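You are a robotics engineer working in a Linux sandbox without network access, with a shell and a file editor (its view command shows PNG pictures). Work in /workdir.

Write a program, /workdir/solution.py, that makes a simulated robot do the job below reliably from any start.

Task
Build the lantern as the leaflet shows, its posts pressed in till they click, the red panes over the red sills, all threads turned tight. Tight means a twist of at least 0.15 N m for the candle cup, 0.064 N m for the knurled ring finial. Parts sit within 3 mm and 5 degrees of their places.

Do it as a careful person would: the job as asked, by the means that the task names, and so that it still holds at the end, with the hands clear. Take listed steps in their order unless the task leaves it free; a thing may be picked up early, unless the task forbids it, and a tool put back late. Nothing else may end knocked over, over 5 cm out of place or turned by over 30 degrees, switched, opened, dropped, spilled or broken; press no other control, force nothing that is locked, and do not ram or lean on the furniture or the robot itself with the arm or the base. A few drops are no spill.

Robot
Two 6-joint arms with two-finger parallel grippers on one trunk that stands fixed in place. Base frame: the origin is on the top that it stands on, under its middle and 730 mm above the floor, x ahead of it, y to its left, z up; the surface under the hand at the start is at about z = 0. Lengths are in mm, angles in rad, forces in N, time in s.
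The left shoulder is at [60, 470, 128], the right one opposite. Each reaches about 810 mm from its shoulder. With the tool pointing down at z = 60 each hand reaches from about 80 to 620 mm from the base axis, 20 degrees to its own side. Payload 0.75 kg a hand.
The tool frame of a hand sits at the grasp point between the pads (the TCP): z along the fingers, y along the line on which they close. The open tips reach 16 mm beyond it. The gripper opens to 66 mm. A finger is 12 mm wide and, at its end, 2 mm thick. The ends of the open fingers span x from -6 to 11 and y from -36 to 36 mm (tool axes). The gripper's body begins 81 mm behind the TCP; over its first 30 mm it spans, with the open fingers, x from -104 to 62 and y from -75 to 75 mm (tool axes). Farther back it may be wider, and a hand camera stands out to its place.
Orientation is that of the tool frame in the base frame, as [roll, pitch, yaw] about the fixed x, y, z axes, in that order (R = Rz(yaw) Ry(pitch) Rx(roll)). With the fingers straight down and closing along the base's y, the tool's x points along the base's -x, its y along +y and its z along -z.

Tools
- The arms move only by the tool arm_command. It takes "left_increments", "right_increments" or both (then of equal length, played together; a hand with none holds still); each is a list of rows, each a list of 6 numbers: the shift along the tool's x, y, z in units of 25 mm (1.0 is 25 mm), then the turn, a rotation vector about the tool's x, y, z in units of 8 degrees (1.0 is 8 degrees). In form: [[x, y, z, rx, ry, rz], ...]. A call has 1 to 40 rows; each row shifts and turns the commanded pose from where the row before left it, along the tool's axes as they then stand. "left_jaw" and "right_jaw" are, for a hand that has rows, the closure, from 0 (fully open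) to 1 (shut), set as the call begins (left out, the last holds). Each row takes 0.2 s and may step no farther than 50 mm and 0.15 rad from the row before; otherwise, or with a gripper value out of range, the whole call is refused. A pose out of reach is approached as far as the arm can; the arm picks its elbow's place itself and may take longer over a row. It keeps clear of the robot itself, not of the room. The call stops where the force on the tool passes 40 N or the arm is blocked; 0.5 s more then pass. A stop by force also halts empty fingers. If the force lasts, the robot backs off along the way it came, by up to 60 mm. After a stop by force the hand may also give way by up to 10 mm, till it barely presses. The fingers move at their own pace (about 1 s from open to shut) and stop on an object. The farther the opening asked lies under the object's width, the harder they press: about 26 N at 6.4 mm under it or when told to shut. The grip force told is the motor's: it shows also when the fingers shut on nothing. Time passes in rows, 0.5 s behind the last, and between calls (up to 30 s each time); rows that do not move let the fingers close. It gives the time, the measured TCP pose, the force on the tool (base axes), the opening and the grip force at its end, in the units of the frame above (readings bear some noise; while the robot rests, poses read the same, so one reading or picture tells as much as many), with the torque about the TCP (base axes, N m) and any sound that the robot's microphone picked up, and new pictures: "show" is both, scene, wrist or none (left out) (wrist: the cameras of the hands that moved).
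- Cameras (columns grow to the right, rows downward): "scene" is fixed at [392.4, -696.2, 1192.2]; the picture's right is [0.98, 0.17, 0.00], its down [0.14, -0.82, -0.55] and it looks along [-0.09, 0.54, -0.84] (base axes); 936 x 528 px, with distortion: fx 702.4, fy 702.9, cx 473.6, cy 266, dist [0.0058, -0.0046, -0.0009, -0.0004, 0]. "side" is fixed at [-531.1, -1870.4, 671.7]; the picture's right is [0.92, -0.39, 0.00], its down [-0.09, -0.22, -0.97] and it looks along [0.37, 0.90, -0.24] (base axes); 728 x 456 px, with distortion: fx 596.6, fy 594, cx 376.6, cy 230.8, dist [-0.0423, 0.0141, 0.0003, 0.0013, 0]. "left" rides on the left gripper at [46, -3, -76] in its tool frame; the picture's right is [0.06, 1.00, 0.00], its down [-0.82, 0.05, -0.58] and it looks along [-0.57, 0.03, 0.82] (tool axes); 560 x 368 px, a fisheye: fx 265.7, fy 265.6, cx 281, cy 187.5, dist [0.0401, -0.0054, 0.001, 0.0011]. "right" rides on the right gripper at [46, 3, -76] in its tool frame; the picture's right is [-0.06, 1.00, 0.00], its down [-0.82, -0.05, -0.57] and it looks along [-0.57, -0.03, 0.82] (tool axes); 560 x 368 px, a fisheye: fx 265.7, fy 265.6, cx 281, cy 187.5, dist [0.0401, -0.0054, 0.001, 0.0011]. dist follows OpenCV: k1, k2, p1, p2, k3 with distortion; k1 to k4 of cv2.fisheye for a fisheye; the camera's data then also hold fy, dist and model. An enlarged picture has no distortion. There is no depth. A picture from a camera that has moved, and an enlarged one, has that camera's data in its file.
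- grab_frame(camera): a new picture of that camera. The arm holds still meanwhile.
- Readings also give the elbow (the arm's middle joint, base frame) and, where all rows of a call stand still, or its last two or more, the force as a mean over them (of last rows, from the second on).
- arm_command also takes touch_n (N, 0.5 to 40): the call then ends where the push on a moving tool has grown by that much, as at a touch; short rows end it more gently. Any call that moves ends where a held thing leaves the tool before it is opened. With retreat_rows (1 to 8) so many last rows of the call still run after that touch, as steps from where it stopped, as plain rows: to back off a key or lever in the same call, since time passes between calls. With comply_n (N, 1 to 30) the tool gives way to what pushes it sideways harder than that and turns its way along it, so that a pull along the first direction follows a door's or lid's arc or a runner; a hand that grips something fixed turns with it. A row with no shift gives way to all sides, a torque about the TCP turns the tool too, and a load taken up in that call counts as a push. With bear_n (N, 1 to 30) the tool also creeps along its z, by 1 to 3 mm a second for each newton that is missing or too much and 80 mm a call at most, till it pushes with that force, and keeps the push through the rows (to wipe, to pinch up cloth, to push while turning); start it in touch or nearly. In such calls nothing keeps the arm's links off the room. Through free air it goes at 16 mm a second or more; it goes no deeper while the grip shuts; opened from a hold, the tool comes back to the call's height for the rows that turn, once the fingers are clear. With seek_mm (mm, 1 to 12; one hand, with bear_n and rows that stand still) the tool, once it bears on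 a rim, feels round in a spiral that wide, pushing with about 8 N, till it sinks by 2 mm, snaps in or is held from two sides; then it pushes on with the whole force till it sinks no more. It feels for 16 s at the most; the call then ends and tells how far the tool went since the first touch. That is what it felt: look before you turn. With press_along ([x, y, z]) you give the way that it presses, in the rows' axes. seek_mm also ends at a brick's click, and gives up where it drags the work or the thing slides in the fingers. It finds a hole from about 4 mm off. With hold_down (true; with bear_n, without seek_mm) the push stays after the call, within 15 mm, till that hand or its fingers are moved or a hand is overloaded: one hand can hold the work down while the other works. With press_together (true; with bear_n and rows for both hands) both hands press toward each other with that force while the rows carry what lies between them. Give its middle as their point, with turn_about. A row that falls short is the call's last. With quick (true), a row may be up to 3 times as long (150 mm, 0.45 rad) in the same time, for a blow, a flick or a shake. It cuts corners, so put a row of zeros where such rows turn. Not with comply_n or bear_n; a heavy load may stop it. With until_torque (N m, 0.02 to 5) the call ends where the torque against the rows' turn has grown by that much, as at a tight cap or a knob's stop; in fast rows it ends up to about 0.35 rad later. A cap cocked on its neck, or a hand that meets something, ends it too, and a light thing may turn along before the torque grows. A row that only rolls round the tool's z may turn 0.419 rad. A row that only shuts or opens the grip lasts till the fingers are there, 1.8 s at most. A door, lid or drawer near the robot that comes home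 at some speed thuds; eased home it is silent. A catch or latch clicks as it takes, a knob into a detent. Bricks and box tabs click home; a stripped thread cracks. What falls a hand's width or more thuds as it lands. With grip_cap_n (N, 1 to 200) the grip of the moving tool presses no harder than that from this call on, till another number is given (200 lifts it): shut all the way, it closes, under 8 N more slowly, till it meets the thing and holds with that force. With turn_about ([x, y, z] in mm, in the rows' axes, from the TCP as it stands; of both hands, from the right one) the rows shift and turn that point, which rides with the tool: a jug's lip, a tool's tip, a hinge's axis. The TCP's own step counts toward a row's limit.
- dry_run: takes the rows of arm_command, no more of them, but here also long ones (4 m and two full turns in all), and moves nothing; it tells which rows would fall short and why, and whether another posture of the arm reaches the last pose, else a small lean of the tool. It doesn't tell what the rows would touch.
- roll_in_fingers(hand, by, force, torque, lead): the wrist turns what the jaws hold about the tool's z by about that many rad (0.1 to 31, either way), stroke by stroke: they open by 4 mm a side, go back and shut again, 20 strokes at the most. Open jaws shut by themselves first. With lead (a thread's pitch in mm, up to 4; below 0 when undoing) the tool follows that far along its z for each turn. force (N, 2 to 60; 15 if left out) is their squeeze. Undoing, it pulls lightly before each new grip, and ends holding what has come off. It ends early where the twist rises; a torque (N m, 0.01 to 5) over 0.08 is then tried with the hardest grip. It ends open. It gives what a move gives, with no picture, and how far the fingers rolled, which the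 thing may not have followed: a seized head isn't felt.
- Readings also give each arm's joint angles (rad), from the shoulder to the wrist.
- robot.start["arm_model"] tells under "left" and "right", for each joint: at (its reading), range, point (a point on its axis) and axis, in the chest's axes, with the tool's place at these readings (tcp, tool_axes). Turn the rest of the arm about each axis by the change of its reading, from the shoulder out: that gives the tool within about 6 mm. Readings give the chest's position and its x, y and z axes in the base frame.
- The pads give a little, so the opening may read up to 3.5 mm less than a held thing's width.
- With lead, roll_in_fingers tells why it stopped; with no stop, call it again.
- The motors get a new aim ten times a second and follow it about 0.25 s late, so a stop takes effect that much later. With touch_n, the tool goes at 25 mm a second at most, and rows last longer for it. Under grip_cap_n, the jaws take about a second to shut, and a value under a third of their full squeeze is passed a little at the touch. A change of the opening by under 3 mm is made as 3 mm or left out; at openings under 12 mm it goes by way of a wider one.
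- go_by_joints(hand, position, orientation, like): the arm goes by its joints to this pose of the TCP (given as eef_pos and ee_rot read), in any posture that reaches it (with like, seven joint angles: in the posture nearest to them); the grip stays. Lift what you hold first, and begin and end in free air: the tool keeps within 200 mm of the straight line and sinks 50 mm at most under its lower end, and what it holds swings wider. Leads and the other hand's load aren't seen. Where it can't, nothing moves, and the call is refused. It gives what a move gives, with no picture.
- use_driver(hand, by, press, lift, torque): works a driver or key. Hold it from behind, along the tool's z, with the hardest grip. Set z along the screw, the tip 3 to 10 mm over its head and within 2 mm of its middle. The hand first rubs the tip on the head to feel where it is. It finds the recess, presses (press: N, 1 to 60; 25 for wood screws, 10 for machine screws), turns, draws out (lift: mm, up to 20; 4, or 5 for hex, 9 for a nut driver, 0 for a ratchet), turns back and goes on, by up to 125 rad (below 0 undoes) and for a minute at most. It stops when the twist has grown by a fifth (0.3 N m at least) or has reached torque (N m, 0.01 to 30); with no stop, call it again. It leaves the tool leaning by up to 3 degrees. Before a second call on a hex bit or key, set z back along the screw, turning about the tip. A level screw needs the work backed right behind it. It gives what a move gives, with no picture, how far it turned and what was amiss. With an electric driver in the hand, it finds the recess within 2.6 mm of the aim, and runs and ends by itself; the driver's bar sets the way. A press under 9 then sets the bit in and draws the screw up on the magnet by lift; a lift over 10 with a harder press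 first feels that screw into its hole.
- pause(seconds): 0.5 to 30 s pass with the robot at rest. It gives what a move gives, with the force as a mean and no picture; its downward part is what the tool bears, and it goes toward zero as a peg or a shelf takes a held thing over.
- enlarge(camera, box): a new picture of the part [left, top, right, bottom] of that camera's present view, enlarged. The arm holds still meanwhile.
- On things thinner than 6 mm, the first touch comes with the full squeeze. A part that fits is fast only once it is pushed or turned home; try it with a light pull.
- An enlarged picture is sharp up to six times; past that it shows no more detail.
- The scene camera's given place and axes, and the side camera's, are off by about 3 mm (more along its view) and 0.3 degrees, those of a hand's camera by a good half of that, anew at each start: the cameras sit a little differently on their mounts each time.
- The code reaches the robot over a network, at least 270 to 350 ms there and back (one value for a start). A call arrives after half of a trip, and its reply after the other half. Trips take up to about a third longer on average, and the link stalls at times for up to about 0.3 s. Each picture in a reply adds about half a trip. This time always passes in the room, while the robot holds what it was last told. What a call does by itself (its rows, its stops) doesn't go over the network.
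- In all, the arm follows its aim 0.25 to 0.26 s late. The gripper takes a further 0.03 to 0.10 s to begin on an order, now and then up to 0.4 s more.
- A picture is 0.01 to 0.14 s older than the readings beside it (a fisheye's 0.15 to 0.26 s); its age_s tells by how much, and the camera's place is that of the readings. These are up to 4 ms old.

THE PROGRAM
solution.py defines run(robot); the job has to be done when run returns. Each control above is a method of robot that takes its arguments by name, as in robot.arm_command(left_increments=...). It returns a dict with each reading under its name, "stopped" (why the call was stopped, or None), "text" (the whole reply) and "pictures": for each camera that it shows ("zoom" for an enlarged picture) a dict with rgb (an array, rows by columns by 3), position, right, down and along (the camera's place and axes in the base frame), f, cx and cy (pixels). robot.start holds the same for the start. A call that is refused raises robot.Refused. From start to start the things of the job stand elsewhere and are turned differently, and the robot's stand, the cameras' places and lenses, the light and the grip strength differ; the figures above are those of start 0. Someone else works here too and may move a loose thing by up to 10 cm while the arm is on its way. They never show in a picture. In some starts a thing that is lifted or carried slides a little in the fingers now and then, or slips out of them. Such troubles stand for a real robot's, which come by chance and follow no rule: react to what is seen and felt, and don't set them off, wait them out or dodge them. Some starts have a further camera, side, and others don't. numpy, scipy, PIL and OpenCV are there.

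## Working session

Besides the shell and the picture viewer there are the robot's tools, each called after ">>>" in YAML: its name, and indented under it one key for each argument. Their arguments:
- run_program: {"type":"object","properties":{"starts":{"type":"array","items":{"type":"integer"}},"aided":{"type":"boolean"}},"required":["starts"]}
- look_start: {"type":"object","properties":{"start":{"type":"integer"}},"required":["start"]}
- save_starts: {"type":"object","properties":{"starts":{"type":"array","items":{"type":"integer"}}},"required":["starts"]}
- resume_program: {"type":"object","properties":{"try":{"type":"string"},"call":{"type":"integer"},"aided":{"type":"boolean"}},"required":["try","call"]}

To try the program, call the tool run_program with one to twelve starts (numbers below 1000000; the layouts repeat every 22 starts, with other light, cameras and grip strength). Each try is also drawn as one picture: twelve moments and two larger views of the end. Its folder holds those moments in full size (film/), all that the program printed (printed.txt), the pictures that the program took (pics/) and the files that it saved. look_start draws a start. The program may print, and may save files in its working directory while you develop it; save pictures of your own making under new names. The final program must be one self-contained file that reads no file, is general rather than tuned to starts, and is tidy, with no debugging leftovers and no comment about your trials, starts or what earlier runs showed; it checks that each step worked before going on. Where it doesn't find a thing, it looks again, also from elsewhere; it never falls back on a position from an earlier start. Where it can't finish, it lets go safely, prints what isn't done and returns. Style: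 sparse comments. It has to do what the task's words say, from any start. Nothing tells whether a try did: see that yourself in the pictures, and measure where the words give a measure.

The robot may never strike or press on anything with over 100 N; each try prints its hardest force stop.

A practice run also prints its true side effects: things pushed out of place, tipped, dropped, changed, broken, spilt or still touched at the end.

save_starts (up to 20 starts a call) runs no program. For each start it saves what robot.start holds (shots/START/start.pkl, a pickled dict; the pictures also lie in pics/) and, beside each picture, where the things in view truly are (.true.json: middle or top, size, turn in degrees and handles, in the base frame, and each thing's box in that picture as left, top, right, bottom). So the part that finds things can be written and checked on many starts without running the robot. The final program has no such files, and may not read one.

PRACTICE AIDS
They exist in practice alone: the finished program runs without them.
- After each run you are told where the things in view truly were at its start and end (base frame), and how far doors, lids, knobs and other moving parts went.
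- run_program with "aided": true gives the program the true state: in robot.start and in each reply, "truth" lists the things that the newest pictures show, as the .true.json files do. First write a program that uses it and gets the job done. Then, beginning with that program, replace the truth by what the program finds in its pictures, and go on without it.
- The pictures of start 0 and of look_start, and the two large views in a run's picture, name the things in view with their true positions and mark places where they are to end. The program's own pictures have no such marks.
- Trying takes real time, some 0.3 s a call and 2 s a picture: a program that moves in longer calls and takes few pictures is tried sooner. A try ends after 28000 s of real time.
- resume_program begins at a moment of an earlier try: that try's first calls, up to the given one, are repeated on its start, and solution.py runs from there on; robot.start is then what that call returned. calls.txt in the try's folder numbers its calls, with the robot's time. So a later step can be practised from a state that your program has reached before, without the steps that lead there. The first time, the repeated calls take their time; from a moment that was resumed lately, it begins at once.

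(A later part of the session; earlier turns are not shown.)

```bash
cd /workdir && ls && wc -l src/*.py && cat src/a_core.py src/b_view.py src/c_fit.py
```

```text
aims.py
b1.py
b2.py
b3.py
b4.py
b5.py
b6.py
cal1.py
cal2.py
cal3.py
cal4.py
cal5.py
calls.py
dev.py
devtools.py
ed.py
exp1.py
exp10.py
exp11.py
exp12.py
exp2.py
exp3.py
exp4.py
exp5.py
exp6.py
exp7.py
exp8.py
exp9.py
lg.py
lv.sh
m_base.py
m_fin.py
m_parts.py
m_parts2.py
mem.py
mk.sh
mont.py
o1.txt
o2.txt
old
pics
rec.py
runs
runv.py
shots
sim.py
solution.py
src
start0
t1.py
t2.py
t3.py
t4.py
t5.py
t6.py
t7.py
t8.py
tab.py
tm.py
v
  106 src/a_core.py
   64 src/b_view.py
  276 src/c_fit.py
  144 src/d_parts.py
  266 src/e_arm.py
   50 src/f_kinds.py
  246 src/g_bench.py
  113 src/h_find.py
  309 src/i_hands.py
  398 src/j_job.py
 1972 total
from contextlib import suppress
from functools import lru_cache

import cv2
import numpy as np
from scipy.spatial import ConvexHull
from scipy.spatial.transform import Rotation

DEG = np.pi / 180
EX, EY, EZ = np.eye(3)


class Trouble(Exception):
    """A step did not go as planned."""


# ---------------------------------------------------------------- geometry

def norm(v):
    return np.linalg.norm(v, axis=-1)


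def unit(v):
    return np.asarray(v, float) / np.maximum(norm(v), 1e-12)[..., None]


def rot(v):
    v = np.array(v, float)
    return Rotation.from_rotvec(v.reshape(-1, 3)).as_matrix().reshape(v.shape + (3,))


def rotvec(R):
    return Rotation.from_matrix(np.array(R).reshape(-1, 3, 3)).as_rotvec().reshape(R.shape[:-1])


def rx(a):
    return rot(np.multiply.outer(a, EX))


def ry(a):
    return rot(np.multiply.outer(a, EY))


def rz(a):
    return rot(np.multiply.outer(a, EZ))


def pose(R=np.eye(3), p=(0, 0, 0)):
    T = np.zeros(np.broadcast_shapes(np.shape(R)[:-2], np.shape(p)[:-1]) + (4, 4))
    T[..., :3, :3], T[..., :3, 3], T[..., 3, 3] = R, p, 1
    return T


def shift(p):
    return pose(p=p)


def inv(T):
    R = T[..., :3, :3].swapaxes(-1, -2)
    return pose(R, -(R @ T[..., :3, 3:])[..., 0])


def apply(T, P):
    """Points P carried by pose T; many poses give one set of points each."""
    P = np.asarray(P, float)
    return P @ T[..., :3, :3].swapaxes(-1, -2) + (T[..., None, :3, 3] if P.ndim > 1 else T[..., :3, 3])


def gap(A, B):
    """Shift and turn, in base axes, that take pose A to pose B."""
    turn = rotvec(B[..., :3, :3] @ A[..., :3, :3].swapaxes(-1, -2))
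    return np.concatenate([B[..., :3, 3] - A[..., :3, 3], turn], -1)


def moved(T, d):
    return pose(rot(d[..., 3:]) @ T[..., :3, :3], T[..., :3, 3] + d[..., :3])


def wrap(a, period=2 * np.pi):
    return (a + period / 2) % period - period / 2


def heading(v):
    return np.arctan2(v[..., 1], v[..., 0])


def polar(r, a, z=0.0):
    return np.stack(np.broadcast_arrays(r * np.cos(a), r * np.sin(a), z), -1).astype(float)


def around(n):
    return np.arange(n) * 2 * np.pi / n


def grid(*axes):
    return np.stack(np.meshgrid(*axes, indexing='ij'), -1).reshape(-1, len(axes)).astype(float)


def pointing(v):
    """Axes whose z lies along v."""
    return rz(heading(v)) @ ry(np.arccos(unit(v)[2]))


def down(yaw=0.0, lean=0.0):
    """Tool axes with the fingers down; the camera looks toward yaw, and lean tips the fingers that way."""
    return rz(yaw) @ ry(np.pi - lean)


# ---------------------------------------------------------------- pictures

class View:
    """One picture and its camera; T is the camera's pose in the base frame."""

    def __init__(self, data):
        self.rgb = data['rgb']
        self.size = np.array(self.rgb.shape[1::-1])
        self.f = np.array([data['f'], data.get('fy', data['f'])])
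        self.c = np.array([data['cx'], data['cy']])
        self.kind, self.dist = data.get('model'), np.array(data.get('dist', ()), float)
        axes = np.array([data['right'], data['down'], data['along']], float).T
        self.T = pose(rot(rotvec(axes)), data['position'])
        self.blockers = []

    def pixels(self, C):
        z = np.maximum(C[..., 2:], 1e-3)
        xy = C[..., :2] / z
        if self.kind == 'fisheye':
            r = np.maximum(np.linalg.norm(C[..., :2], axis=-1, keepdims=True), 1e-9)
            t = np.minimum(np.arctan2(r, C[..., 2:]), 1.7)
            xy = C[..., :2] / r * t * np.polyval(np.r_[self.dist[::-1], 1], t * t)
        elif self.kind:
            k1, k2, p1, p2, k3 = self.dist
            x, y = np.moveaxis(np.clip(xy, -1.3, 1.3), -1, 0)
            r2 = x * x + y * y
            g = r2 * (k1 + r2 * (k2 + r2 * k3))
            xy = xy + np.stack([x * g + 2 * p1 * x * y + p2 * (r2 + 2 * x * x),
                                y * g + 2 * p2 * x * y + p1 * (r2 + 2 * y * y)], -1)
        return xy * self.f + self.c

    def project(self, P):
        return self.pixels(apply(inv(self.T), P))

    def rays(self, uv):
        uv = np.asarray(uv, float)
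        flat = uv.reshape(-1, 1, 2)
        K = np.array([[self.f[0], 0, self.c[0]], [0, self.f[1], self.c[1]], [0, 0, 1]])
        if self.kind == 'fisheye':
            xy = cv2.fisheye.undistortPoints(flat, K, self.dist)
        else:
            xy = cv2.undistortPoints(flat, K, self.dist if self.kind else None)
        d = np.c_[xy.reshape(-1, 2), np.ones(len(flat))] @ self.T[:3, :3].T
        return unit(d).reshape(uv.shape[:-1] + (3,))

    def on_plane(self, uv, z):
        d = self.rays(uv)
        return self.T[:3, 3] + d * ((z - self.T[2, 3]) / d[..., 2:])

    def inside(self, uv, margin=0):
        return ((uv >= margin) & (uv <= self.size - 1 - margin)).all(-1)

    def scale(self, p):
        """Pixels to the millimetre at point p."""
        C = apply(inv(self.T), p)
        return self.f[0] / max(np.linalg.norm(C) if self.kind == 'fisheye' else C[2], 1)

    def box(self, points, margin=4):
        uv = self.project(points)
        lo = np.clip(uv.min(0) - margin, 0, self.size - 24)
        hi = np.clip(uv.max(0) + margin, lo + 24, self.size)
        return [int(v) for v in np.r_[lo, hi]]


# ---------------------------------------------------------------- edge models

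def polygon(r, n, z=0.0, turn=0.0, at=(0, 0, 0)):
    return polar(r, turn + around(n), z) + at


def rectangle(x, y, z=0.0):
    return np.array([[x, y, z], [-x, y, z], [-x, -y, z], [x, -y, z]], float)


class Shape:
    """Edges that show in pictures, round walls that show as outlines, and convex solids that hide things."""

    def __init__(self):
        self.lines, self.walls, self.tubes, self.solids = [], [], [], []

    def line(self, a, b, weight=1.0):
        self.lines.append(np.r_[a, b, weight])

    def loop(self, points, weight=1.0):
        for a, b in zip(points, np.roll(points, -1, 0)):
            self.line(a, b, weight)

    def circle(self, r, z, weight=1.0, at=(0, 0, 0)):
        self.loop(polygon(r * 1.002, 40, z, at=at), weight)

    def solid(self, points):
        self.solids.append(ConvexHull(points))

    def prism(self, low, high, top=1.0, sides=1.0, foot=0.0):
        self.solid(np.vstack([low, high]))
        for points, weight in ((high, top), (low, foot)):
            if weight:
                self.loop(points, weight)
        for a, b in zip(low, high) if sides else ():
            self.line(a, b, sides)

    def wall(self, profile, weight=1.0, solid=True, at=(0, 0, 0)):
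        """A smooth round wall through the points (r, z), about an axis along z."""
        r, z = np.array(profile, float).T
        slope = np.gradient(r, z)
        for i in range(len(r) - 1 if weight else 0):
            self.walls.append([r[i], z[i], slope[i], r[i + 1], z[i + 1], slope[i + 1], weight, at[0], at[1]])
        if solid:
            self.solid(np.vstack([polygon(a, 14, b, at=at) for a, b in profile]))

    def tube(self, points, r, weight=1.0):
        self.tubes += [np.r_[a, b, weight, r] for a, b in zip(points[:-1], points[1:])]

    def done(self, spacing=8):
        self.lines, self.walls = np.reshape(self.lines, (-1, 7)), np.reshape(self.walls, (-1, 9))
        self.tubes = np.reshape(self.tubes, (-1, 8))
        planes = [h.equations[np.unique(h.equations.round(3) + 0.0, axis=0, return_index=True)[1]] for h in self.solids]
        self.planes = np.vstack(planes).astype(np.float32)
        self.starts = np.cumsum([0] + [len(p) for p in planes[:-1]])
        self.corners = np.vstack([h.points[h.vertices] for h in self.solids])
        self.low, self.high = self.corners.min(0), self.corners.max(0)
        self.middle = (self.low + self.high) / 2
        P = np.vstack([np.linspace(a, np.linspace(b, c, int(2 * norm(c - b) / spacing) + 2),
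                                   int(2 * max(norm(b - a), norm(c - a)) / spacing) + 2).reshape(-1, 3)
                       for h in self.solids for a, b, c in h.points[h.simplices]])
        P = P[np.argsort(-norm(P - self.middle))]
        self.points = P[np.unique(np.round(P / spacing), axis=0, return_index=True)[1]]
        return self

    def distance(self, P, cap):
        """How far each point lies outside, as far as that is less than cap."""
        d = np.maximum(self.low - P, P - self.high).max(1)
        near = d < cap
        heights = P[near].astype(np.float32) @ self.planes[:, :3].T + self.planes[:, 3]
        d[near] = np.maximum(np.maximum.reduceat(heights, self.starts, 1).min(1), d[near])
        return d

    def segments(self, eye):
        r0, z0, s0, r1, z1, s1, weight, x, y = self.walls.T
        ex, ey, at = eye[0] - x, eye[1] - y, np.c_[x, y, 0 * x]
        c0, c1 = ((r + s * (eye[2] - z)) / np.maximum(np.hypot(ex, ey), 1e-6) for r, z, s in ((r0, z0, s0), (r1, z1, s1)))
        weight = weight * (np.maximum(np.abs(c0), np.abs(c1)) < 0.98)
        A, B = self.tubes[:, :3], self.tubes[:, 3:6]
        aside = unit(np.cross(B - A, eye - (A + B) / 2)) * self.tubes[:, 7:]
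        out = [self.lines]
        for side in (-1, 1):
            a0, a1 = (np.arctan2(ey, ex) + side * np.arccos(np.clip(c, -1, 1)) for c in (c0, c1))
            out.append(np.c_[polar(r0, a0, z0) + at, polar(r1, a1, z1) + at, weight])
            out.append(np.c_[A + side * aside, B + side * aside, self.tubes[:, 6]])
        return np.vstack(out)

    def hides(self, eye, P, margin=-0.25):
        ray = np.where(np.abs(P - eye) < 1e-9, 1e-9, P - eye)
        a, b = (self.low - 3 - eye) / ray, (self.high + 3 - eye) / ray
        hidden = np.maximum(np.minimum(a, b).max(1), 0) < np.minimum(np.maximum(a, b).min(1), 1)
        if hidden.any():
            near, far = (X.astype(np.float32) @ self.planes[:, :3].T + (self.planes[:, 3] - np.float32(margin))
                         for X in (P[hidden], eye))
            t = near / np.where(near == far, np.float32(1e-6), near - far)
            enter = np.maximum.reduceat(np.where(near > 0, np.where(far > 0, 2, t), 0), self.starts, 1)
            hidden[hidden] = (enter < np.minimum.reduceat(np.where(far > 0, t, 1), self.starts, 1)).any(1)
        return hidden


def outline(view, shape, T, others=(), step=5.0, bare=False):
    """Visible edge points of a shape at pose T: points, directions (both in base axes) and weights."""
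    eye = view.T[:3, 3]
    S = shape.segments(apply(inv(T), eye))
    S = S[S[:, 6] > 0]
    A, B = apply(T, S[:, :3]), apply(T, S[:, 3:6])
    a, b = view.project(A), view.project(B)
    ends = np.r_[0, np.cumsum(np.minimum(np.linalg.norm(b - a, axis=1), 1500))]
    at = np.arange(0.5 * step, ends[-1], step)
    index = np.searchsorted(ends, at) - 1
    t = (at - ends[index]) / np.maximum(np.diff(ends)[index], 1e-9)
    D = (B - A)[index]
    P, weight = A[index] + D * t[:, None], S[index, 6]
    keep = apply(inv(view.T), P)[:, 2] > 10
    blockers = [(shape, T, -0.25)] + [(s, U, -0.25) for s, U in others if s is not shape or U is not T]
    if not bare:
        keep &= view.inside(view.project(P), 4)
        blockers += [(s, view.T @ U, margin) for s, U, margin in view.blockers]
    for s, U, margin in blockers:
        if keep.any():
            R, p = U[:3, :3], U[:3, 3]
            keep[keep] = ~s.hides((eye - p) @ R, (P[keep] - p) @ R, margin)
    return P[keep], unit(D[keep]), weight[keep]


@lru_cache(3)
def smooth(view):
    return cv2.GaussianBlur(view.rgb.astype(np.float32), (0, 0), 0.7)


@lru_cache(8)
def edge_maps(view, spread):
    """How clearly, in per cent, an edge of each of 8 directions passes within some pixels of each pixel."""
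    image = cv2.GaussianBlur(np.log(smooth(view) + 40), (0, 0), 0.7)
    gx, gy = (cv2.Sobel(image, cv2.CV_32F, i, 1 - i, scale=1 / 8) for i in (1, 0))
    xx, yy, xy = (cv2.GaussianBlur(np.einsum('ijk,ijk->ij', a, b), (0, 0), 0.8) for a, b in ((gx, gx), (gy, gy), (gx, gy)))
    size, angle = np.sqrt(np.hypot(xx - yy, 2 * xy)), np.arctan2(2 * xy, xx - yy)
    clear = 100 * size ** 2 / (size ** 2 + (0.03 + 2 * np.median(size)) ** 2)
    disc = cv2.getStructuringElement(cv2.MORPH_ELLIPSE, (2 * int(spread * 0.6) + 1,) * 2)
    maps = np.empty((8,) + size.shape, np.int8)
    for k in range(8):
        aligned = clear * np.maximum(np.cos(angle - k * np.pi / 4), 0) ** 2
        maps[k] = np.rint(cv2.GaussianBlur(cv2.dilate(aligned, disc), (0, 0), 0.5 * spread))
    return maps - np.rint(0.7 * maps.mean(0)).astype(np.int8)


def normals(view, P, D):
    uv = view.project(P)
    along = unit(view.project(P + 0.2 * D) - uv)
    return uv, along, along[..., ::-1] * [-1, 1]


def match(view, P, D, weight, motions, spread):
    """Scores many rigid motions of a set of edge points."""
    maps = edge_maps(view, spread)
    normal = normals(view, P, D)[2]
    bins = np.round(np.arctan2(normal[:, 1], normal[:, 0]) * 8 / np.pi).astype(int) % 8
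    M = (inv(view.T) @ motions).astype(np.float32)
    uv = view.pixels(np.einsum('hij,nj->hni', M[:, :3, :3], P.astype(np.float32), optimize=True) + M[:, None, :3, 3])
    u, v = np.moveaxis(np.clip(np.rint(uv), 0, view.size - 1).astype(int), -1, 0)
    return (maps[bins, v, u] * view.inside(uv, 2)) @ weight / 100


def edge_candidates(view, uv, along, normal, reach):
    """Offsets and clearness of the strongest edges across each model edge."""
    d = np.arange(-reach - 2, reach + 3)
    across = uv[:, None] + normal[:, None] * d[:, None]
    profile = sum(cv2.remap(smooth(view), (across + s * along[:, None]).astype(np.float32), None,
                            cv2.INTER_CUBIC, borderMode=cv2.BORDER_REPLICATE) for s in range(-2, 3)) / 5
    g = np.linalg.norm(profile[:, 2:] - profile[:, :-2], axis=2) * 0.7 / (profile.mean((1, 2))[:, None] + 40)
    a, b, c = g[:, :-2], g[:, 1:-1], g[:, 2:]
    offset = d[2:-2] + np.clip(0.5 * (a - c) / np.minimum(a - 2 * b + c, -1e-9), -0.5, 0.5)
    floor = 0.02 + 2 * np.percentile(g, 30)
    clear = b * b / (b * b + floor ** 2) * (b >= a) * (b > c) * (0.4 + 0.6 * b / (b.max(1, keepdims=True) + 1e-9))
    best = np.argsort(-clear, 1)[:, :2 + reach // 3]
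    return np.take_along_axis(offset, best, 1), np.take_along_axis(clear, best, 1)


def motion(frame, x):
    """Rigid motions from shifts and turns along a frame's axes."""
    return frame @ pose(rot(x[..., 3:]), x[..., :3]) @ inv(frame)


def covariance(sigma):
    return np.diag(np.square(sigma)) if np.ndim(sigma) == 1 else sigma


def carry(cov, A, B):
    """The covariance of a motion, given along the axes of frame A, along those of frame B."""
    T = inv(B) @ A
    R = T[:3, :3]
    J = np.block([[R, np.cross(T[:3, 3], R.T).T], [0 * R, R]])
    return J @ covariance(cov) @ J.T


class Fit:
    """Moves a rigid group of things, [(shape, pose)], till its edges lie on those of a picture.

    sigma says how far it may be off along and about the axes of frame: six spreads, or their covariance.
    score is the share of its edges that were met, proof the same for the direction in which fewest were."""

    def __init__(self, view, things, frame, sigma, others=(), search=True, effort=3):
        self.view, self.things, self.frame, self.others = view, things, frame, list(others)
        self.prior, self.random = np.linalg.inv(covariance(sigma)), np.random.default_rng(0)
        self.x, self.info = np.zeros(6), np.zeros((6, 6))
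        self.score = self.proof = self.count = 0
        if search:
            self.search()
        for reach, width, rounds in ((14, 2.4, effort), (7, 1.4, effort // 2), (3, 0.8, 0))[not effort:]:
            self.refine(reach, width, rounds)
        self.M = motion(frame, self.x)
        self.T = self.M @ things[0][1]
        self.cov = np.linalg.inv(self.info + self.prior)
        self.sound = self.count > 15 and self.score + max(self.proof, 0.3) > 1

    def samples(self, step, most):
        """Edge points, their directions and weights, and the pixels across each edge for each unit of motion."""
        view, R = self.view, self.frame[:3, :3]
        things = [(s, motion(self.frame, self.x) @ T) for s, T in self.things]
        P, D, w = map(np.concatenate, zip(*[outline(view, s, T, things + self.others, step) for s, T in things]))
        pick = self.random.permutation(len(P))[:most]
        P, D, w = P[pick], D[pick], w[pick]
        uv, _, normal = normals(view, P, D)
        g = np.stack([((view.project(P + 0.1 * e) - uv) * normal).sum(1) / 0.1 for e in np.eye(3)], 1)
        return P, D, w, np.c_[g @ R, np.cross(P - self.frame[:3, 3] - R @ self.x[:3], g) @ R]

    def scatter(self, X, cov, count):
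        steps = self.random.normal(size=(count, 6)) @ np.linalg.cholesky(cov).T
        return np.vstack([X, X[self.random.integers(len(X), size=count)] + steps])

    def search(self):
        """Tries many motions at random, from coarse to fine."""
        P, D, w, J = self.samples(6, 260)
        if len(P) < 3:
            return
        H, X, cov = J.T @ J / len(J), self.x[None], 1.7 * np.linalg.inv(self.prior)
        spread = np.sqrt(np.trace(H @ cov))
        for tolerance in [t for t in (16, 10, 6, 4) if t < 0.6 * spread] + [2.5, 2.5]:
            X = self.scatter(X, cov, 1500)
            score = match(self.view, P, D, w, motion(self.frame, X), tolerance) / w.sum()
            X = X[np.argsort(0.004 * (X @ self.prior * X).sum(1) - score)[:25]]
            cov = np.linalg.inv(H / (0.3 * tolerance) ** 2 + 4 * self.prior)
        self.x = X[0]

    def refine(self, reach, width, rounds):
        """Draws the edges to the nearest in the picture; close parallel ones mislead, hence rounds of many starts."""
        P, D, w, J = self.samples(5, 400 if rounds else 3000)
        if len(P) < 3:
            return
        uv, along, normal = normals(self.view, P, D)
        offset, clear = (np.float32(v).T[:, None] for v in edge_candidates(self.view, uv, along, normal, reach))
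        squares, w, J = (J[:, :, None] * J[:, None]).reshape(len(J), -1), np.float32(w), np.float32(J)

        def nearness(X, s):
            misses = offset - np.float32(X - self.x) @ J.T
            return clear * np.exp(np.maximum(np.float32(-0.5 / s ** 2) * misses ** 2, -30))

        X = np.array([self.x, 0 * self.x] if rounds else [self.x])
        for turn in range(max(rounds, 1)):
            cov = np.linalg.inv(squares.mean(0).reshape(6, 6) * ((4 + 2 * turn) / reach) ** 2 + self.prior)
            X = self.scatter(X, cov, 60 * bool(rounds))
            for s in np.geomspace(width, 0.5 * width, 6):
                near = nearness(X, s)
                found = near.sum(0) + 1e-12
                k = w * found / (found + 0.12) / (12 * s * s)
                info = (k @ squares).reshape(-1, 6, 6)
                pull = (k * (near * offset).sum(0) / found) @ J - self.prior @ self.x
                X = self.x + np.linalg.solve(info + self.prior, pull[..., None])[..., 0]
            met = np.minimum(1.5 * nearness(X, 1.0).max(0), 1)
            order = np.unique(np.round((X @ self.prior * X).sum(1) - met @ w / 3, 1), return_index=True)[1]
            X, met, self.info = X[order[:6]], met[order[0]], info[order[0]]
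        self.x, self.score, self.count = X[0], met @ w / w.sum(), len(w)
        sectors = w[:, None] * np.cos(heading(normal)[:, None] - around(6) / 2) ** 8
        self.proof = (met @ sectors / (sectors.sum(0) + 2)).min()
```

```bash
cd /workdir && cat src/d_parts.py src/e_arm.py
```

```text
# ---------------------------------------------------------------- the kit's parts (mm)

BOARD_TOP = 10.0
POST_CIRCLE, SOCKET_FLOOR, SOCKET_TOP, SILL_TOP, STUD_TOP = 68.0, 8.0, 21.0, 24.0, 16.4
SILL_CIRCLE = POST_CIRCLE * np.cos(30 * DEG)
POST_FOOT, POST_LENGTH, POST_SHOULDER = 10.0, 125.0, 116.0
PANE_HALF, PANE_HEIGHT = 29.0, 100.0
DOME_PLATE, DOME_NECK, DOME_STUD = 7.0, 85.0, 93.0
CUP_FOOT, RING_SEAT, DOME_SEAT = 8.8, 126.0, 128.0
POST_HOLES = [(x, y) for y in (165, 225, 285) for x in (-50, -115)]
PANE_SLOTS = [(x, y) for y in (-200, -290) for x in (60, -15, -90)]
POST_RACK, PANE_RACK = (-82.5, 225, 57.5, 85, 12), (-15, -245, 95, 85, 20)


def board_shape():
    s = Shape()
    s.prism(rectangle(165, 410, -BOARD_TOP), rectangle(165, 410), 0.5, 0, 0.2)
    s.loop(rectangle(161, 406))
    for x, y, dx, dy, h in (POST_RACK, PANE_RACK):
        s.prism(rectangle(dx, dy) + [x, y, 0], rectangle(dx, dy, h) + [x, y, 0], 1, 0.5, 0.3)
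    return s.done(500)


def base_shape():
    s = Shape()
    s.prism(polygon(89.5, 6), polygon(89.5, 6, 4), 1, 0, 0.4)
    s.prism(polygon(83.2, 6, 4), polygon(83.2, 6, SOCKET_FLOOR), 0.4, 0, 0)
    for k in range(6):
        at = polar(POST_CIRCLE, k * 60 * DEG)
        corners = [polygon(r, 6, z, 30 * DEG, at) for r in (13.36, 8.24) for z in (SOCKET_FLOOR, SOCKET_TOP)]
        s.loop(corners[1])
        s.loop(corners[3], 1.5)
        for j in range(6):
            s.solid(np.vstack([c[[j - 1, j]] for c in corners]))
            s.line(corners[0][j], corners[1][j], 0.4)
        T = pose(rz((k * 60 + 30) * DEG)) @ shift(EX * SILL_CIRCLE)
        s.prism(apply(T, rectangle(4.85, 22.4, SOCKET_FLOOR)), apply(T, rectangle(4.85, 22.4, SILL_TOP)), 1, 0, 0)
    s.wall([(3, SOCKET_FLOOR), (3, STUD_TOP - 1)])
    s.circle(2, STUD_TOP)
    return s.done(500)


def post_shape():
    s = Shape()
    s.prism(polygon(7.9, 6, 0, 30 * DEG), polygon(7.9, 6, 12, 30 * DEG), 0, 0.5, 0.5)
    s.wall([(10.5, 12), (10.5, 13.5)], 0)
    s.circle(10.5, 13.5, 1.5)
    s.wall([(4.6, 13.5), (4.6, 110)], 0)
    s.wall([(3, POST_SHOULDER), (3, 121)])
    s.wall([(3, 121), (0.8, POST_LENGTH)])
    for k in range(6):
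        T = pose(rz((k * 60 + 30) * DEG))

        def pair(x, y, z):
            return [apply(T @ pose(rz(-side * 30 * DEG)), [x, side * y, z]) for side in (-1, 1)]
        low, high, top = pair(9.18, 1.56, 13.5), pair(9.18, 1.56, 109.6), pair(9.2, 2.95, POST_SHOULDER)
        ridge, tip = apply(T, [[9.67, 0, 13.5], [9.67, 0, POST_SHOULDER]]), apply(T, [5.9, 0, POST_SHOULDER])
        s.solid(np.vstack([low, high, top, ridge, tip, pair(4.6, 1.56, 13.5), pair(4.6, 1.56, 109.6)]))
        s.line(*ridge, 0.5)
        for a, b, c in zip(low, high, top):
            s.line(a, b)
            s.line(b, c)
        s.loop([ridge[1], top[0], tip, top[1]], 1.5)
    return s.done()


def pane_shape():
    s = Shape()
    s.prism(rectangle(1, PANE_HALF), rectangle(1, PANE_HALF, PANE_HEIGHT), 1, 1, 1)
    return s.done()


def ring_shape():
    s = Shape()
    for k in range(6):
        at = polar(POST_CIRCLE, k * 60 * DEG)
        s.wall([(9.8, 0), (9.8, 9)], 0.5, at=at)
        s.circle(3.75, 9, 2, at)
        T = pose(rz((k * 60 + 30) * DEG))
        s.solid(apply(T, [[x, y * x * 0.577, z] for x in (53.25, 64.6) for y in (-1, 1) for z in (0, 9)]))
        for z, weight in ((9, 1), (0, 0.4)):
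            arc = polar(9.8, (k * 60 + np.linspace(-85, 85, 14)) * DEG, z) + at
            for a, b in zip(arc[:-1], arc[1:]):
                s.line(a, b, weight)
            for x in (53.25, 64.6):
                s.line(apply(T, [x, -25, z]), apply(T, [x, 25, z]), weight)
    return s.done()


def dome_shape():
    s = Shape()
    s.prism(polygon(74, 6, DOME_PLATE), polygon(74, 6, 9.6), 1, 0, 0.7)
    s.wall([(47, 9.6), (49.6, 20), (51, 29), (47.7, 38), (41.3, 48), (27.2, 58), (14.3, 65.5)], 0.6)
    s.wall([(11.9, 68), (11.9, DOME_NECK)])
    s.wall([(3, DOME_NECK), (3, DOME_STUD - 1)])
    for r, z, weight in ((47.3, 9.6, 0.4), (38.85, 50.4, 0.6), (14.3, 65.5, 0.6), (11.9, 68, 0.6),
                         (11.9, DOME_NECK, 1.5), (2, DOME_STUD, 1.5)):
        s.circle(r, z, weight)
    return s.done()


def cup_shape():
    s = Shape()
    for r, z, weight in ((22.5, 30, 1.5), (20.1, 30, 1.5), (21.55, 12, 0.7), (11, 0, 0.4)):
        s.circle(r, z, weight)
    s.wall([(21.55, 12), (21.55, 28)], 0.7, solid=False)
    s.wall([(11, 0), (11, 12)], 0.5)
    s.wall([(21.55, 12), (21.55, 14)], 0)
    corners = [polygon(r, 12, z) for r in (21.7, 20.7) for z in (12, 30)]
    for j in range(12):
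        s.solid(np.vstack([c[[j - 1, j]] for c in corners]))
    return s.done()


def candle_shape(body=1.0):
    s = Shape()
    s.wall([(18, 2), (18, 44.5)], body)
    s.wall([(16, 0), (18, 2)], 0)
    s.wall([(18, 44.5), (16.5, 45.7)], 0)
    for r, z, weight in ((17.8, 45, 1), (18, 2, 0.5), (16, 0, 0.7)):
        s.circle(r, z, weight * body)
    s.tube([EZ * 46.5, EZ * 52], 0.7, 1 - body)
    return s.done()


def finial_shape(loop_weight=1.0):
    s = Shape()
    s.wall([(12.1, 0), (12.1, 13)])
    s.wall([(12.1, 13), (4, 16)], 0)
    for r, z in ((12.1, 0), (12.1, 13), (3.8, 0)):
        s.circle(r, z)
    a = np.linspace(-60, 240, 25) * DEG
    loop = np.c_[11.8 * np.cos(a), 0 * a, 27.9 + 11.8 * np.sin(a)]
    s.tube(loop, 2.4, loop_weight)
    for ends in zip(loop[:-3:3], loop[3::3]):
        s.solid(np.vstack([p + 1.6 * np.r_[np.eye(3), -np.eye(3)] for p in ends]))
    return s.done()


BOARD, BASE, POST, PANE, RING = board_shape(), base_shape(), post_shape(), pane_shape(), ring_shape()
DOME, CUP, CANDLE, FINIAL = dome_shape(), cup_shape(), candle_shape(), finial_shape()
WICK, KNURL = candle_shape(0), finial_shape(0)


# ---------------------------------------------------------------- the arms

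JAW, FINGER_TIP, PAD = 66.0, 16.0, np.array([2.5, 0, 11.0])
JOINT_LOW = np.array([-2.6, -0.9, 0.5, -2.3, 0.25, -2.9])
JOINT_HIGH = np.array([2.6, 1.33, 2.65, 2.3, 2.1, 2.9])
JOINT_PLAY = np.array([[0, 3], [-1, 13], [-3, 10], [0, 3], [0, 5], [0, 5]]) * 1e-3  # middle and half width
JOINT_JITTER = np.array([1.2, 2.5, 2.5, 2, 2.5, 3]) * 1e-3
JOINT_GIVE = 1 / np.array([100, 265, 260, 40, 120, 20]) * 1e-3  # rad per N mm
SUBSETS = grid(*[(0, 1)] * 6)


def finger_shape(side):
    s = Shape()
    cuts = [[(x, side * (0.075 * (FINGER_TIP - z) + y), z) for x in xs for y in (0, thick)] for z, xs, thick in (
        (FINGER_TIP, (-3.5, 8.5), 2), (-30, (-17, 18), 17), (-40, (-20, 21), 20), (-45, (-22, 26), 20),
        (-53, (-24, 27.5), 20), (-62, (-22, 22), 20), (-82, (-18, 20), 20))]
    s.solid(np.vstack(cuts[:3]))
    s.solid(np.vstack(cuts[2:]))
    return s.done()


def blocks_shape(spacing, *blocks):
    s = Shape()
    for block in blocks:
        s.solid(grid(*block) if len(block) == 3 else block)
    return s.done(spacing)


FINGERS = finger_shape(1), finger_shape(-1)
PALM = blocks_shape(18, ((-27, 27), (-78, 78), (-110, -79)), ((27, 63), (-12, 12), (-96, -66)),
                    ((-105, -27), (-32, 32), (-136, -81)), ((-36, 30), (-36, 36), (-232, -110)))
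FOREARM = blocks_shape(40, ((-30, 30), (-42, 42), (-25, 300)))
UPPER_ARM = blocks_shape(45, np.vstack([rectangle(28, 38, 60), grid((-84, 30), (-40, 40), (265, 330))]))
ARM_SHAPES = [UPPER_ARM, FOREARM, PALM, *FINGERS]


class Chain:
    """Kinematics of one arm: waist, shoulder, elbow and a wrist of three joints."""

    def __init__(self, model, chest):
        self.shoulder, elbow, wrist = apply(chest, np.array(model['point'])[[1, 3, 5]])
        self.upper, self.fore = norm(elbow - self.shoulder), norm(wrist - elbow)
        self.hand = norm(apply(chest, model['tcp']) - wrist)

    def frames(self, q):
        waist = rz(q[..., 0])
        upper = pose(waist @ ry(q[..., 1]), self.shoulder)
        fore = upper @ pose(ry(q[..., 2]), EZ * self.upper)
        wrist = pose(rz(q[..., 3]) @ ry(q[..., 4]) @ rz(q[..., 5]), EZ * self.fore)
        return upper, fore, fore @ wrist @ shift(EZ * self.hand)

    def fk(self, q):
        return self.frames(q)[2]

    def ik(self, T):
        d = T[..., :3, 3] - self.hand * T[..., :3, 2] - self.shoulder
        a, b, c = self.upper, self.fore, norm(d)
        bend = np.arccos(np.clip((c * c - a * a - b * b) / (2 * a * b), -1, 1))
        lift = np.arccos(d[..., 2] / c) - np.arctan2(b * np.sin(bend), a + b * np.cos(bend))
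        W = (rz(heading(d)) @ ry(lift + bend)).swapaxes(-1, -2) @ T[..., :3, :3]
        return np.stack([heading(d), lift, bend, heading(W[..., 2]), np.arccos(np.clip(W[..., 2, 2], -1, 1)),
                         np.arctan2(W[..., 2, 1], -W[..., 2, 0])], -1)


def within_limits(q, slack=0.0):
    return ((q > JOINT_LOW - slack) & (q < JOINT_HIGH + slack)).all(-1)


class Arm:
    """One arm. It learns where it truly is from its camera, and how far its joints trail their aims."""

    ERRORS = np.array([0.03, 0.015, 0.015, 0.05, 0.02, 0.06, 7, 7, 1.5, 2, 2, 2, 0.004, 0.004, 0.004])

    def __init__(self, robot, name, heard):
        self.robot, self.name, start = robot, name, robot.start
        self.chain = Chain(start['arm_model'][name], pose(np.array(start['chest axes']).T, start['chest position']))
        self.foot, self.heard = shift(self.chain.shoulder * [1, 1, 0]), heard
        self.read(start)
        self.aim, self.play, self.play_doubt = self.q.copy(), JOINT_PLAY.copy(), np.eye(2) * np.full((6, 1, 1), 0.003 ** 2)
        self.lens = View(start['pictures'][name])
        self.mount = inv(self.chain.fk(self.q)) @ self.lens.T
        self.held, self.hold, self.hold_doubt, self.least_opening = None, None, None, 0.0
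        self.forget()

    def forget(self):
        self.errors, self.doubt, self.sightings, self.bias = np.zeros(15), np.diag(self.ERRORS ** 2), [], np.eye(4)

    def read(self, reply):
        self.reply = reply
        self.heard.update((reply.get('heard') or '').replace(',', ' ').split())
        T = pose(Rotation.from_euler('xyz', reply[self.name + '_ee_rot']).as_matrix(), reply[self.name + '_eef_pos'])
        self.q, self.opening = self.chain.ik(T), reply[self.name + '_grip_width']

    def frames(self, q=None):
        q = self.q if q is None else q
        return [self.bias @ shift(self.errors[6:9]) @ T for T in self.chain.frames(q + self.errors[:6])]

    def tool(self, q=None):
        return self.frames(q)[2]

    def solve(self, T):
        return self.chain.ik(inv(self.bias @ shift(self.errors[6:9])) @ T) - self.errors[:6]

    def jacobian(self, point=PAD):
        return gap(self.tool() @ shift(point), self.tool(self.q + 1e-5 * np.eye(6)) @ shift(point)).T / 1e-5

    def parts(self, q=None, opening=None):
        upper, fore, tool = self.frames(q)
        half = EY * (self.opening if opening is None else opening) / 2
        return list(zip(ARM_SHAPES, (upper, fore, tool, tool @ shift(half), tool @ shift(-half))))

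    def bulk(self, q=None):
        return self.parts(q) + ([(self.held.shape, self.tool(q) @ self.hold)] if self.held else [])

    def camera_on_tool(self):
        return pose(rot(self.errors[12:]), self.errors[9:12]) @ self.mount

    def camera_tool(self, q, errors):
        """The tool's pose as it would follow from its camera's, for a set of errors."""
        T = shift(errors[..., 6:9]) @ self.chain.fk(q + errors[..., :6])
        return T @ pose(rot(errors[..., 12:]), errors[..., 9:12])

    def slopes(self, q):
        T = self.camera_tool(q, self.errors)
        nudged = self.camera_tool(q[..., None, :], self.errors + 1e-5 * np.eye(15))
        return T, gap(T[..., None, :, :], nudged).swapaxes(-1, -2) / 1e-5

    def spread(self):
        """How far the camera may be from where it is thought to be."""
        J = self.slopes(self.q)[1]
        return np.sqrt(np.diag(J @ self.doubt @ J.T) + np.repeat([1.2, 0.005], 3) ** 2)

    def learn(self, camera, info):
        """Takes in a measured pose of the camera."""
        cov = np.linalg.inv(info + np.diag(np.repeat([50, 0.3], 3) ** -2.0)) + np.diag(np.repeat([0.5, 0.002], 3) ** 2)
        alike = [s for s in self.sightings if np.abs(s[0] - self.q).max() < 0.08]
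        self.sightings = [s for s in self.sightings if all(s is not a for a in alike[1:])]
        self.sightings.append((self.q, camera @ inv(self.mount), np.linalg.inv(cov)))
        q, seen, W = (np.array(v) for v in zip(*self.sightings))
        for _ in range(4):
            T, J = self.slopes(q)
            e = gap(T, seen)
            trust = 1 / (1 + np.einsum('ni,nij,nj->n', e, W, e) / 30)
            JW = J.swapaxes(1, 2) @ W * trust[:, None, None]
            self.doubt = np.linalg.inv((JW @ J).sum(0) + np.diag(self.ERRORS ** -2))
            self.errors = self.errors + self.doubt @ ((JW @ e[..., None]).sum(0)[:, 0] - self.errors / self.ERRORS ** 2)
        self.bias = camera @ inv(self.camera_tool(self.q, self.errors) @ self.mount)

    def steps(self, path, pace):
        """A path of joint angles, from here on, cut into even steps of about pace millimetres."""
        path = np.vstack([self.q, path])
        fine = np.vstack([path[:1]] + [np.linspace(a, b, 9)[1:] for a, b in zip(path[:-1], path[1:])])
        T = self.chain.fk(fine)
        d = gap(T[:-1], T[1:])
        size = np.max([norm(d[:, :3]), 300 * norm(d[:, 3:]), 200 * np.abs(np.diff(fine, axis=0)).max(1)], 0)
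        along = np.r_[0, np.cumsum(size + 1e-9)]
        at = np.linspace(0, along[-1], int(along[-1] / pace) + 2)
        return np.stack([np.interp(at, along, v) for v in fine.T], 1)

    def send(self, aims, jaw=None, **options):
        """Gives the arm a row of aims."""
        aims = [*aims, aims[-1], aims[-1]]
        if jaw is not None:
            options[self.name + '_jaw'] = float(np.clip(1 - jaw / JAW, 0, 1))
        while aims:
            turn = self.chain.fk(np.array([self.aim, aims[0]]))
            d = gap(*turn)
            count = int(max(norm(d[:3]) / 45, norm(d[3:]) / 0.14)) + 1
            aims[:1] = np.linspace(self.aim, aims[0], count + 1)[1:]
            T = self.chain.fk(np.array([self.aim] + aims[:40]))
            D = inv(T[:-1]) @ T[1:]
            rows = np.c_[D[:, :3, 3] / 25, rotvec(D[:, :3, :3]) / (8 * DEG)]
            fits = (norm(rows[:, :3]) < 1.9) & (norm(rows[:, 3:]) * 8 * DEG < 0.145)
            count = len(rows) if fits.all() else int(np.argmin(fits))
            self.read(self.robot.arm_command(**{self.name + '_increments': rows[:count].tolist()}, **options))
            self.aim, aims = aims[count - 1], aims[count:]
            if self.reply['stopped']:
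                self.aim = self.q.copy()
                raise Trouble('the %s arm was %s' % (self.name, self.reply['stopped']))
            if 'out of reach' in self.reply['text']:
                wish, self.aim = self.aim, np.clip(self.aim, *(self.q + self.lead(self.q, way) for way in (-1, 1)))
                if np.abs(wish - self.aim).max() > 0.08:
                    raise Trouble('the %s arm fell short' % self.name)
            if self.held and self.opening < self.least_opening:
                raise Trouble('the %s slipped' % self.held.name)

    def lead(self, q, way):
        """How far each aim has to lie ahead of its joint to move it one way (1) or the other (-1)."""
        reach = norm((self.chain.fk(q)[..., :3, 3] - self.chain.shoulder)[..., :2])
        weight = np.multiply.outer(np.maximum(reach - 280, 0), [0, 4e-5, 0, 0, 0, 0])
        return self.play[:, 0] - weight + way * (self.play[:, 1] + weight)

    def learn_play(self, before, way):
        gone = self.q - before
        miss = self.aim - self.q - self.lead(self.q, way)
        stuck = way * gone < 0.001
        miss = np.clip(miss + 0.002 * way * stuck, -0.03, 0.03)
        drift = np.minimum(0.0004 + 0.02 * np.abs(gone).max(), 0.005)
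        P = self.play_doubt + np.diag([drift, 0.25 * drift]) ** 2
        h = np.c_[np.ones(6), way] * ((np.abs(way) == 1) & (~stuck | (way * miss > 0)))[:, None]
        Ph = np.einsum('jab,jb->ja', P, h)
        gain = Ph / ((Ph * h).sum(1) + JOINT_JITTER ** 2)[:, None]
        self.play = np.maximum(self.play + gain * miss[:, None], [-1, 0.001])
        self.play_doubt = P - gain[:, :, None] * Ph[:, None, :]

    def follow(self, path, pace=26, push=None, free=True, **options):
        """Moves along a path of joint angles, each aim led by its joint's play; push is a force to end with."""
        Q, before, ways = self.steps(path, pace), self.q, [np.zeros(6)]
        for step in np.diff(Q, axis=0):
            ways.append(np.clip(ways[-1] + step / 0.002, -1, 1))
        aims = Q + self.lead(Q, np.array(ways[1:2] + ways[1:]))
        if push is not None:
            load = JOINT_GIVE * (push @ self.jacobian()[:3])
            load += self.lead(Q[-1], np.clip(load / 0.004, -1, 1))
            aims = np.vstack([aims, np.linspace(aims[-1], Q[-1] + load, int(norm(push) / 3) + 2)[1:]])
        self.send(aims, **options)
        if free and push is None:
            self.learn_play(before, ways[-1])

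    def nudge(self, change, learn=True):
        """Turns some joints a little, while the aims of the others rest within their play."""
        before, way = self.q, np.sign(change)
        taut = before + self.lead(before, 0.6 * way)
        self.send(np.linspace(taut, before + change + self.lead(before, way), int(np.abs(change).max() / 0.008) + 3))
        if learn:
            self.learn_play(before, way)

    def settle(self, T, point=PAD, above=0.0, within=(0.7, 1.8, 0.7 * DEG), tries=7):
        """Creeps up on pose T, by as few joints as will do; within: across, in height, in angle at a point of the tool.

        With above, it stays that much higher, at a place from which the shoulder alone lowers it through T."""
        for attempt in range(tries):
            J, W = self.jacobian(point), np.diag(1 / np.repeat(within, (2, 1, 3)))
            e = gap(self.tool() @ shift(point), T @ shift(point))
            if above:
                W[:2, 2] = -J[:2, 1] / J[2, 1] / within[0]
                e = e + J[:, 1] / J[2, 1] * above
            A, e = W @ J * SUBSETS[:, None], W @ e
            changes = np.linalg.pinv(A) @ e * SUBSETS
            left = norm(np.einsum('sij,sj->si', A, changes) - e) ** 2 + 0.5 * ((A * JOINT_JITTER) ** 2).sum((1, 2))
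            change = changes[left.argmin()]
            if np.abs(e).max() < 1 or not change.any():
                return
            self.nudge(change / max(np.abs(change).max() / 0.1, 1))

    def dip(self, depth):
        """Lowers the tool by the shoulder alone, so that it keeps its place across."""
        self.nudge(np.eye(6)[1] * depth / -self.jacobian(self.hold[:3, 3])[2, 1], learn=False)

    def line(self, T):
        """Joint angles along the straight way to pose T."""
        here = self.tool()
        d = gap(here, T)
        count = int(max(norm(d[:3]) / 10, norm(d[3:]) / 0.05)) + 1
        Q = self.solve(moved(here, np.linspace(0, 1, count + 1)[1:, None] * d))
        if not within_limits(Q, 0.12).all() or np.abs(np.diff(np.vstack([self.q, Q]), axis=0)).max() > 0.6:
            raise Trouble('the %s arm cannot reach there' % self.name)
        return Q

    def slide(self, T, pace=12, **options):
        self.follow(self.line(T), pace, **options)

    def grip(self, opening, force=200):
        self.send([self.aim], jaw=opening, grip_cap_n=force)
```

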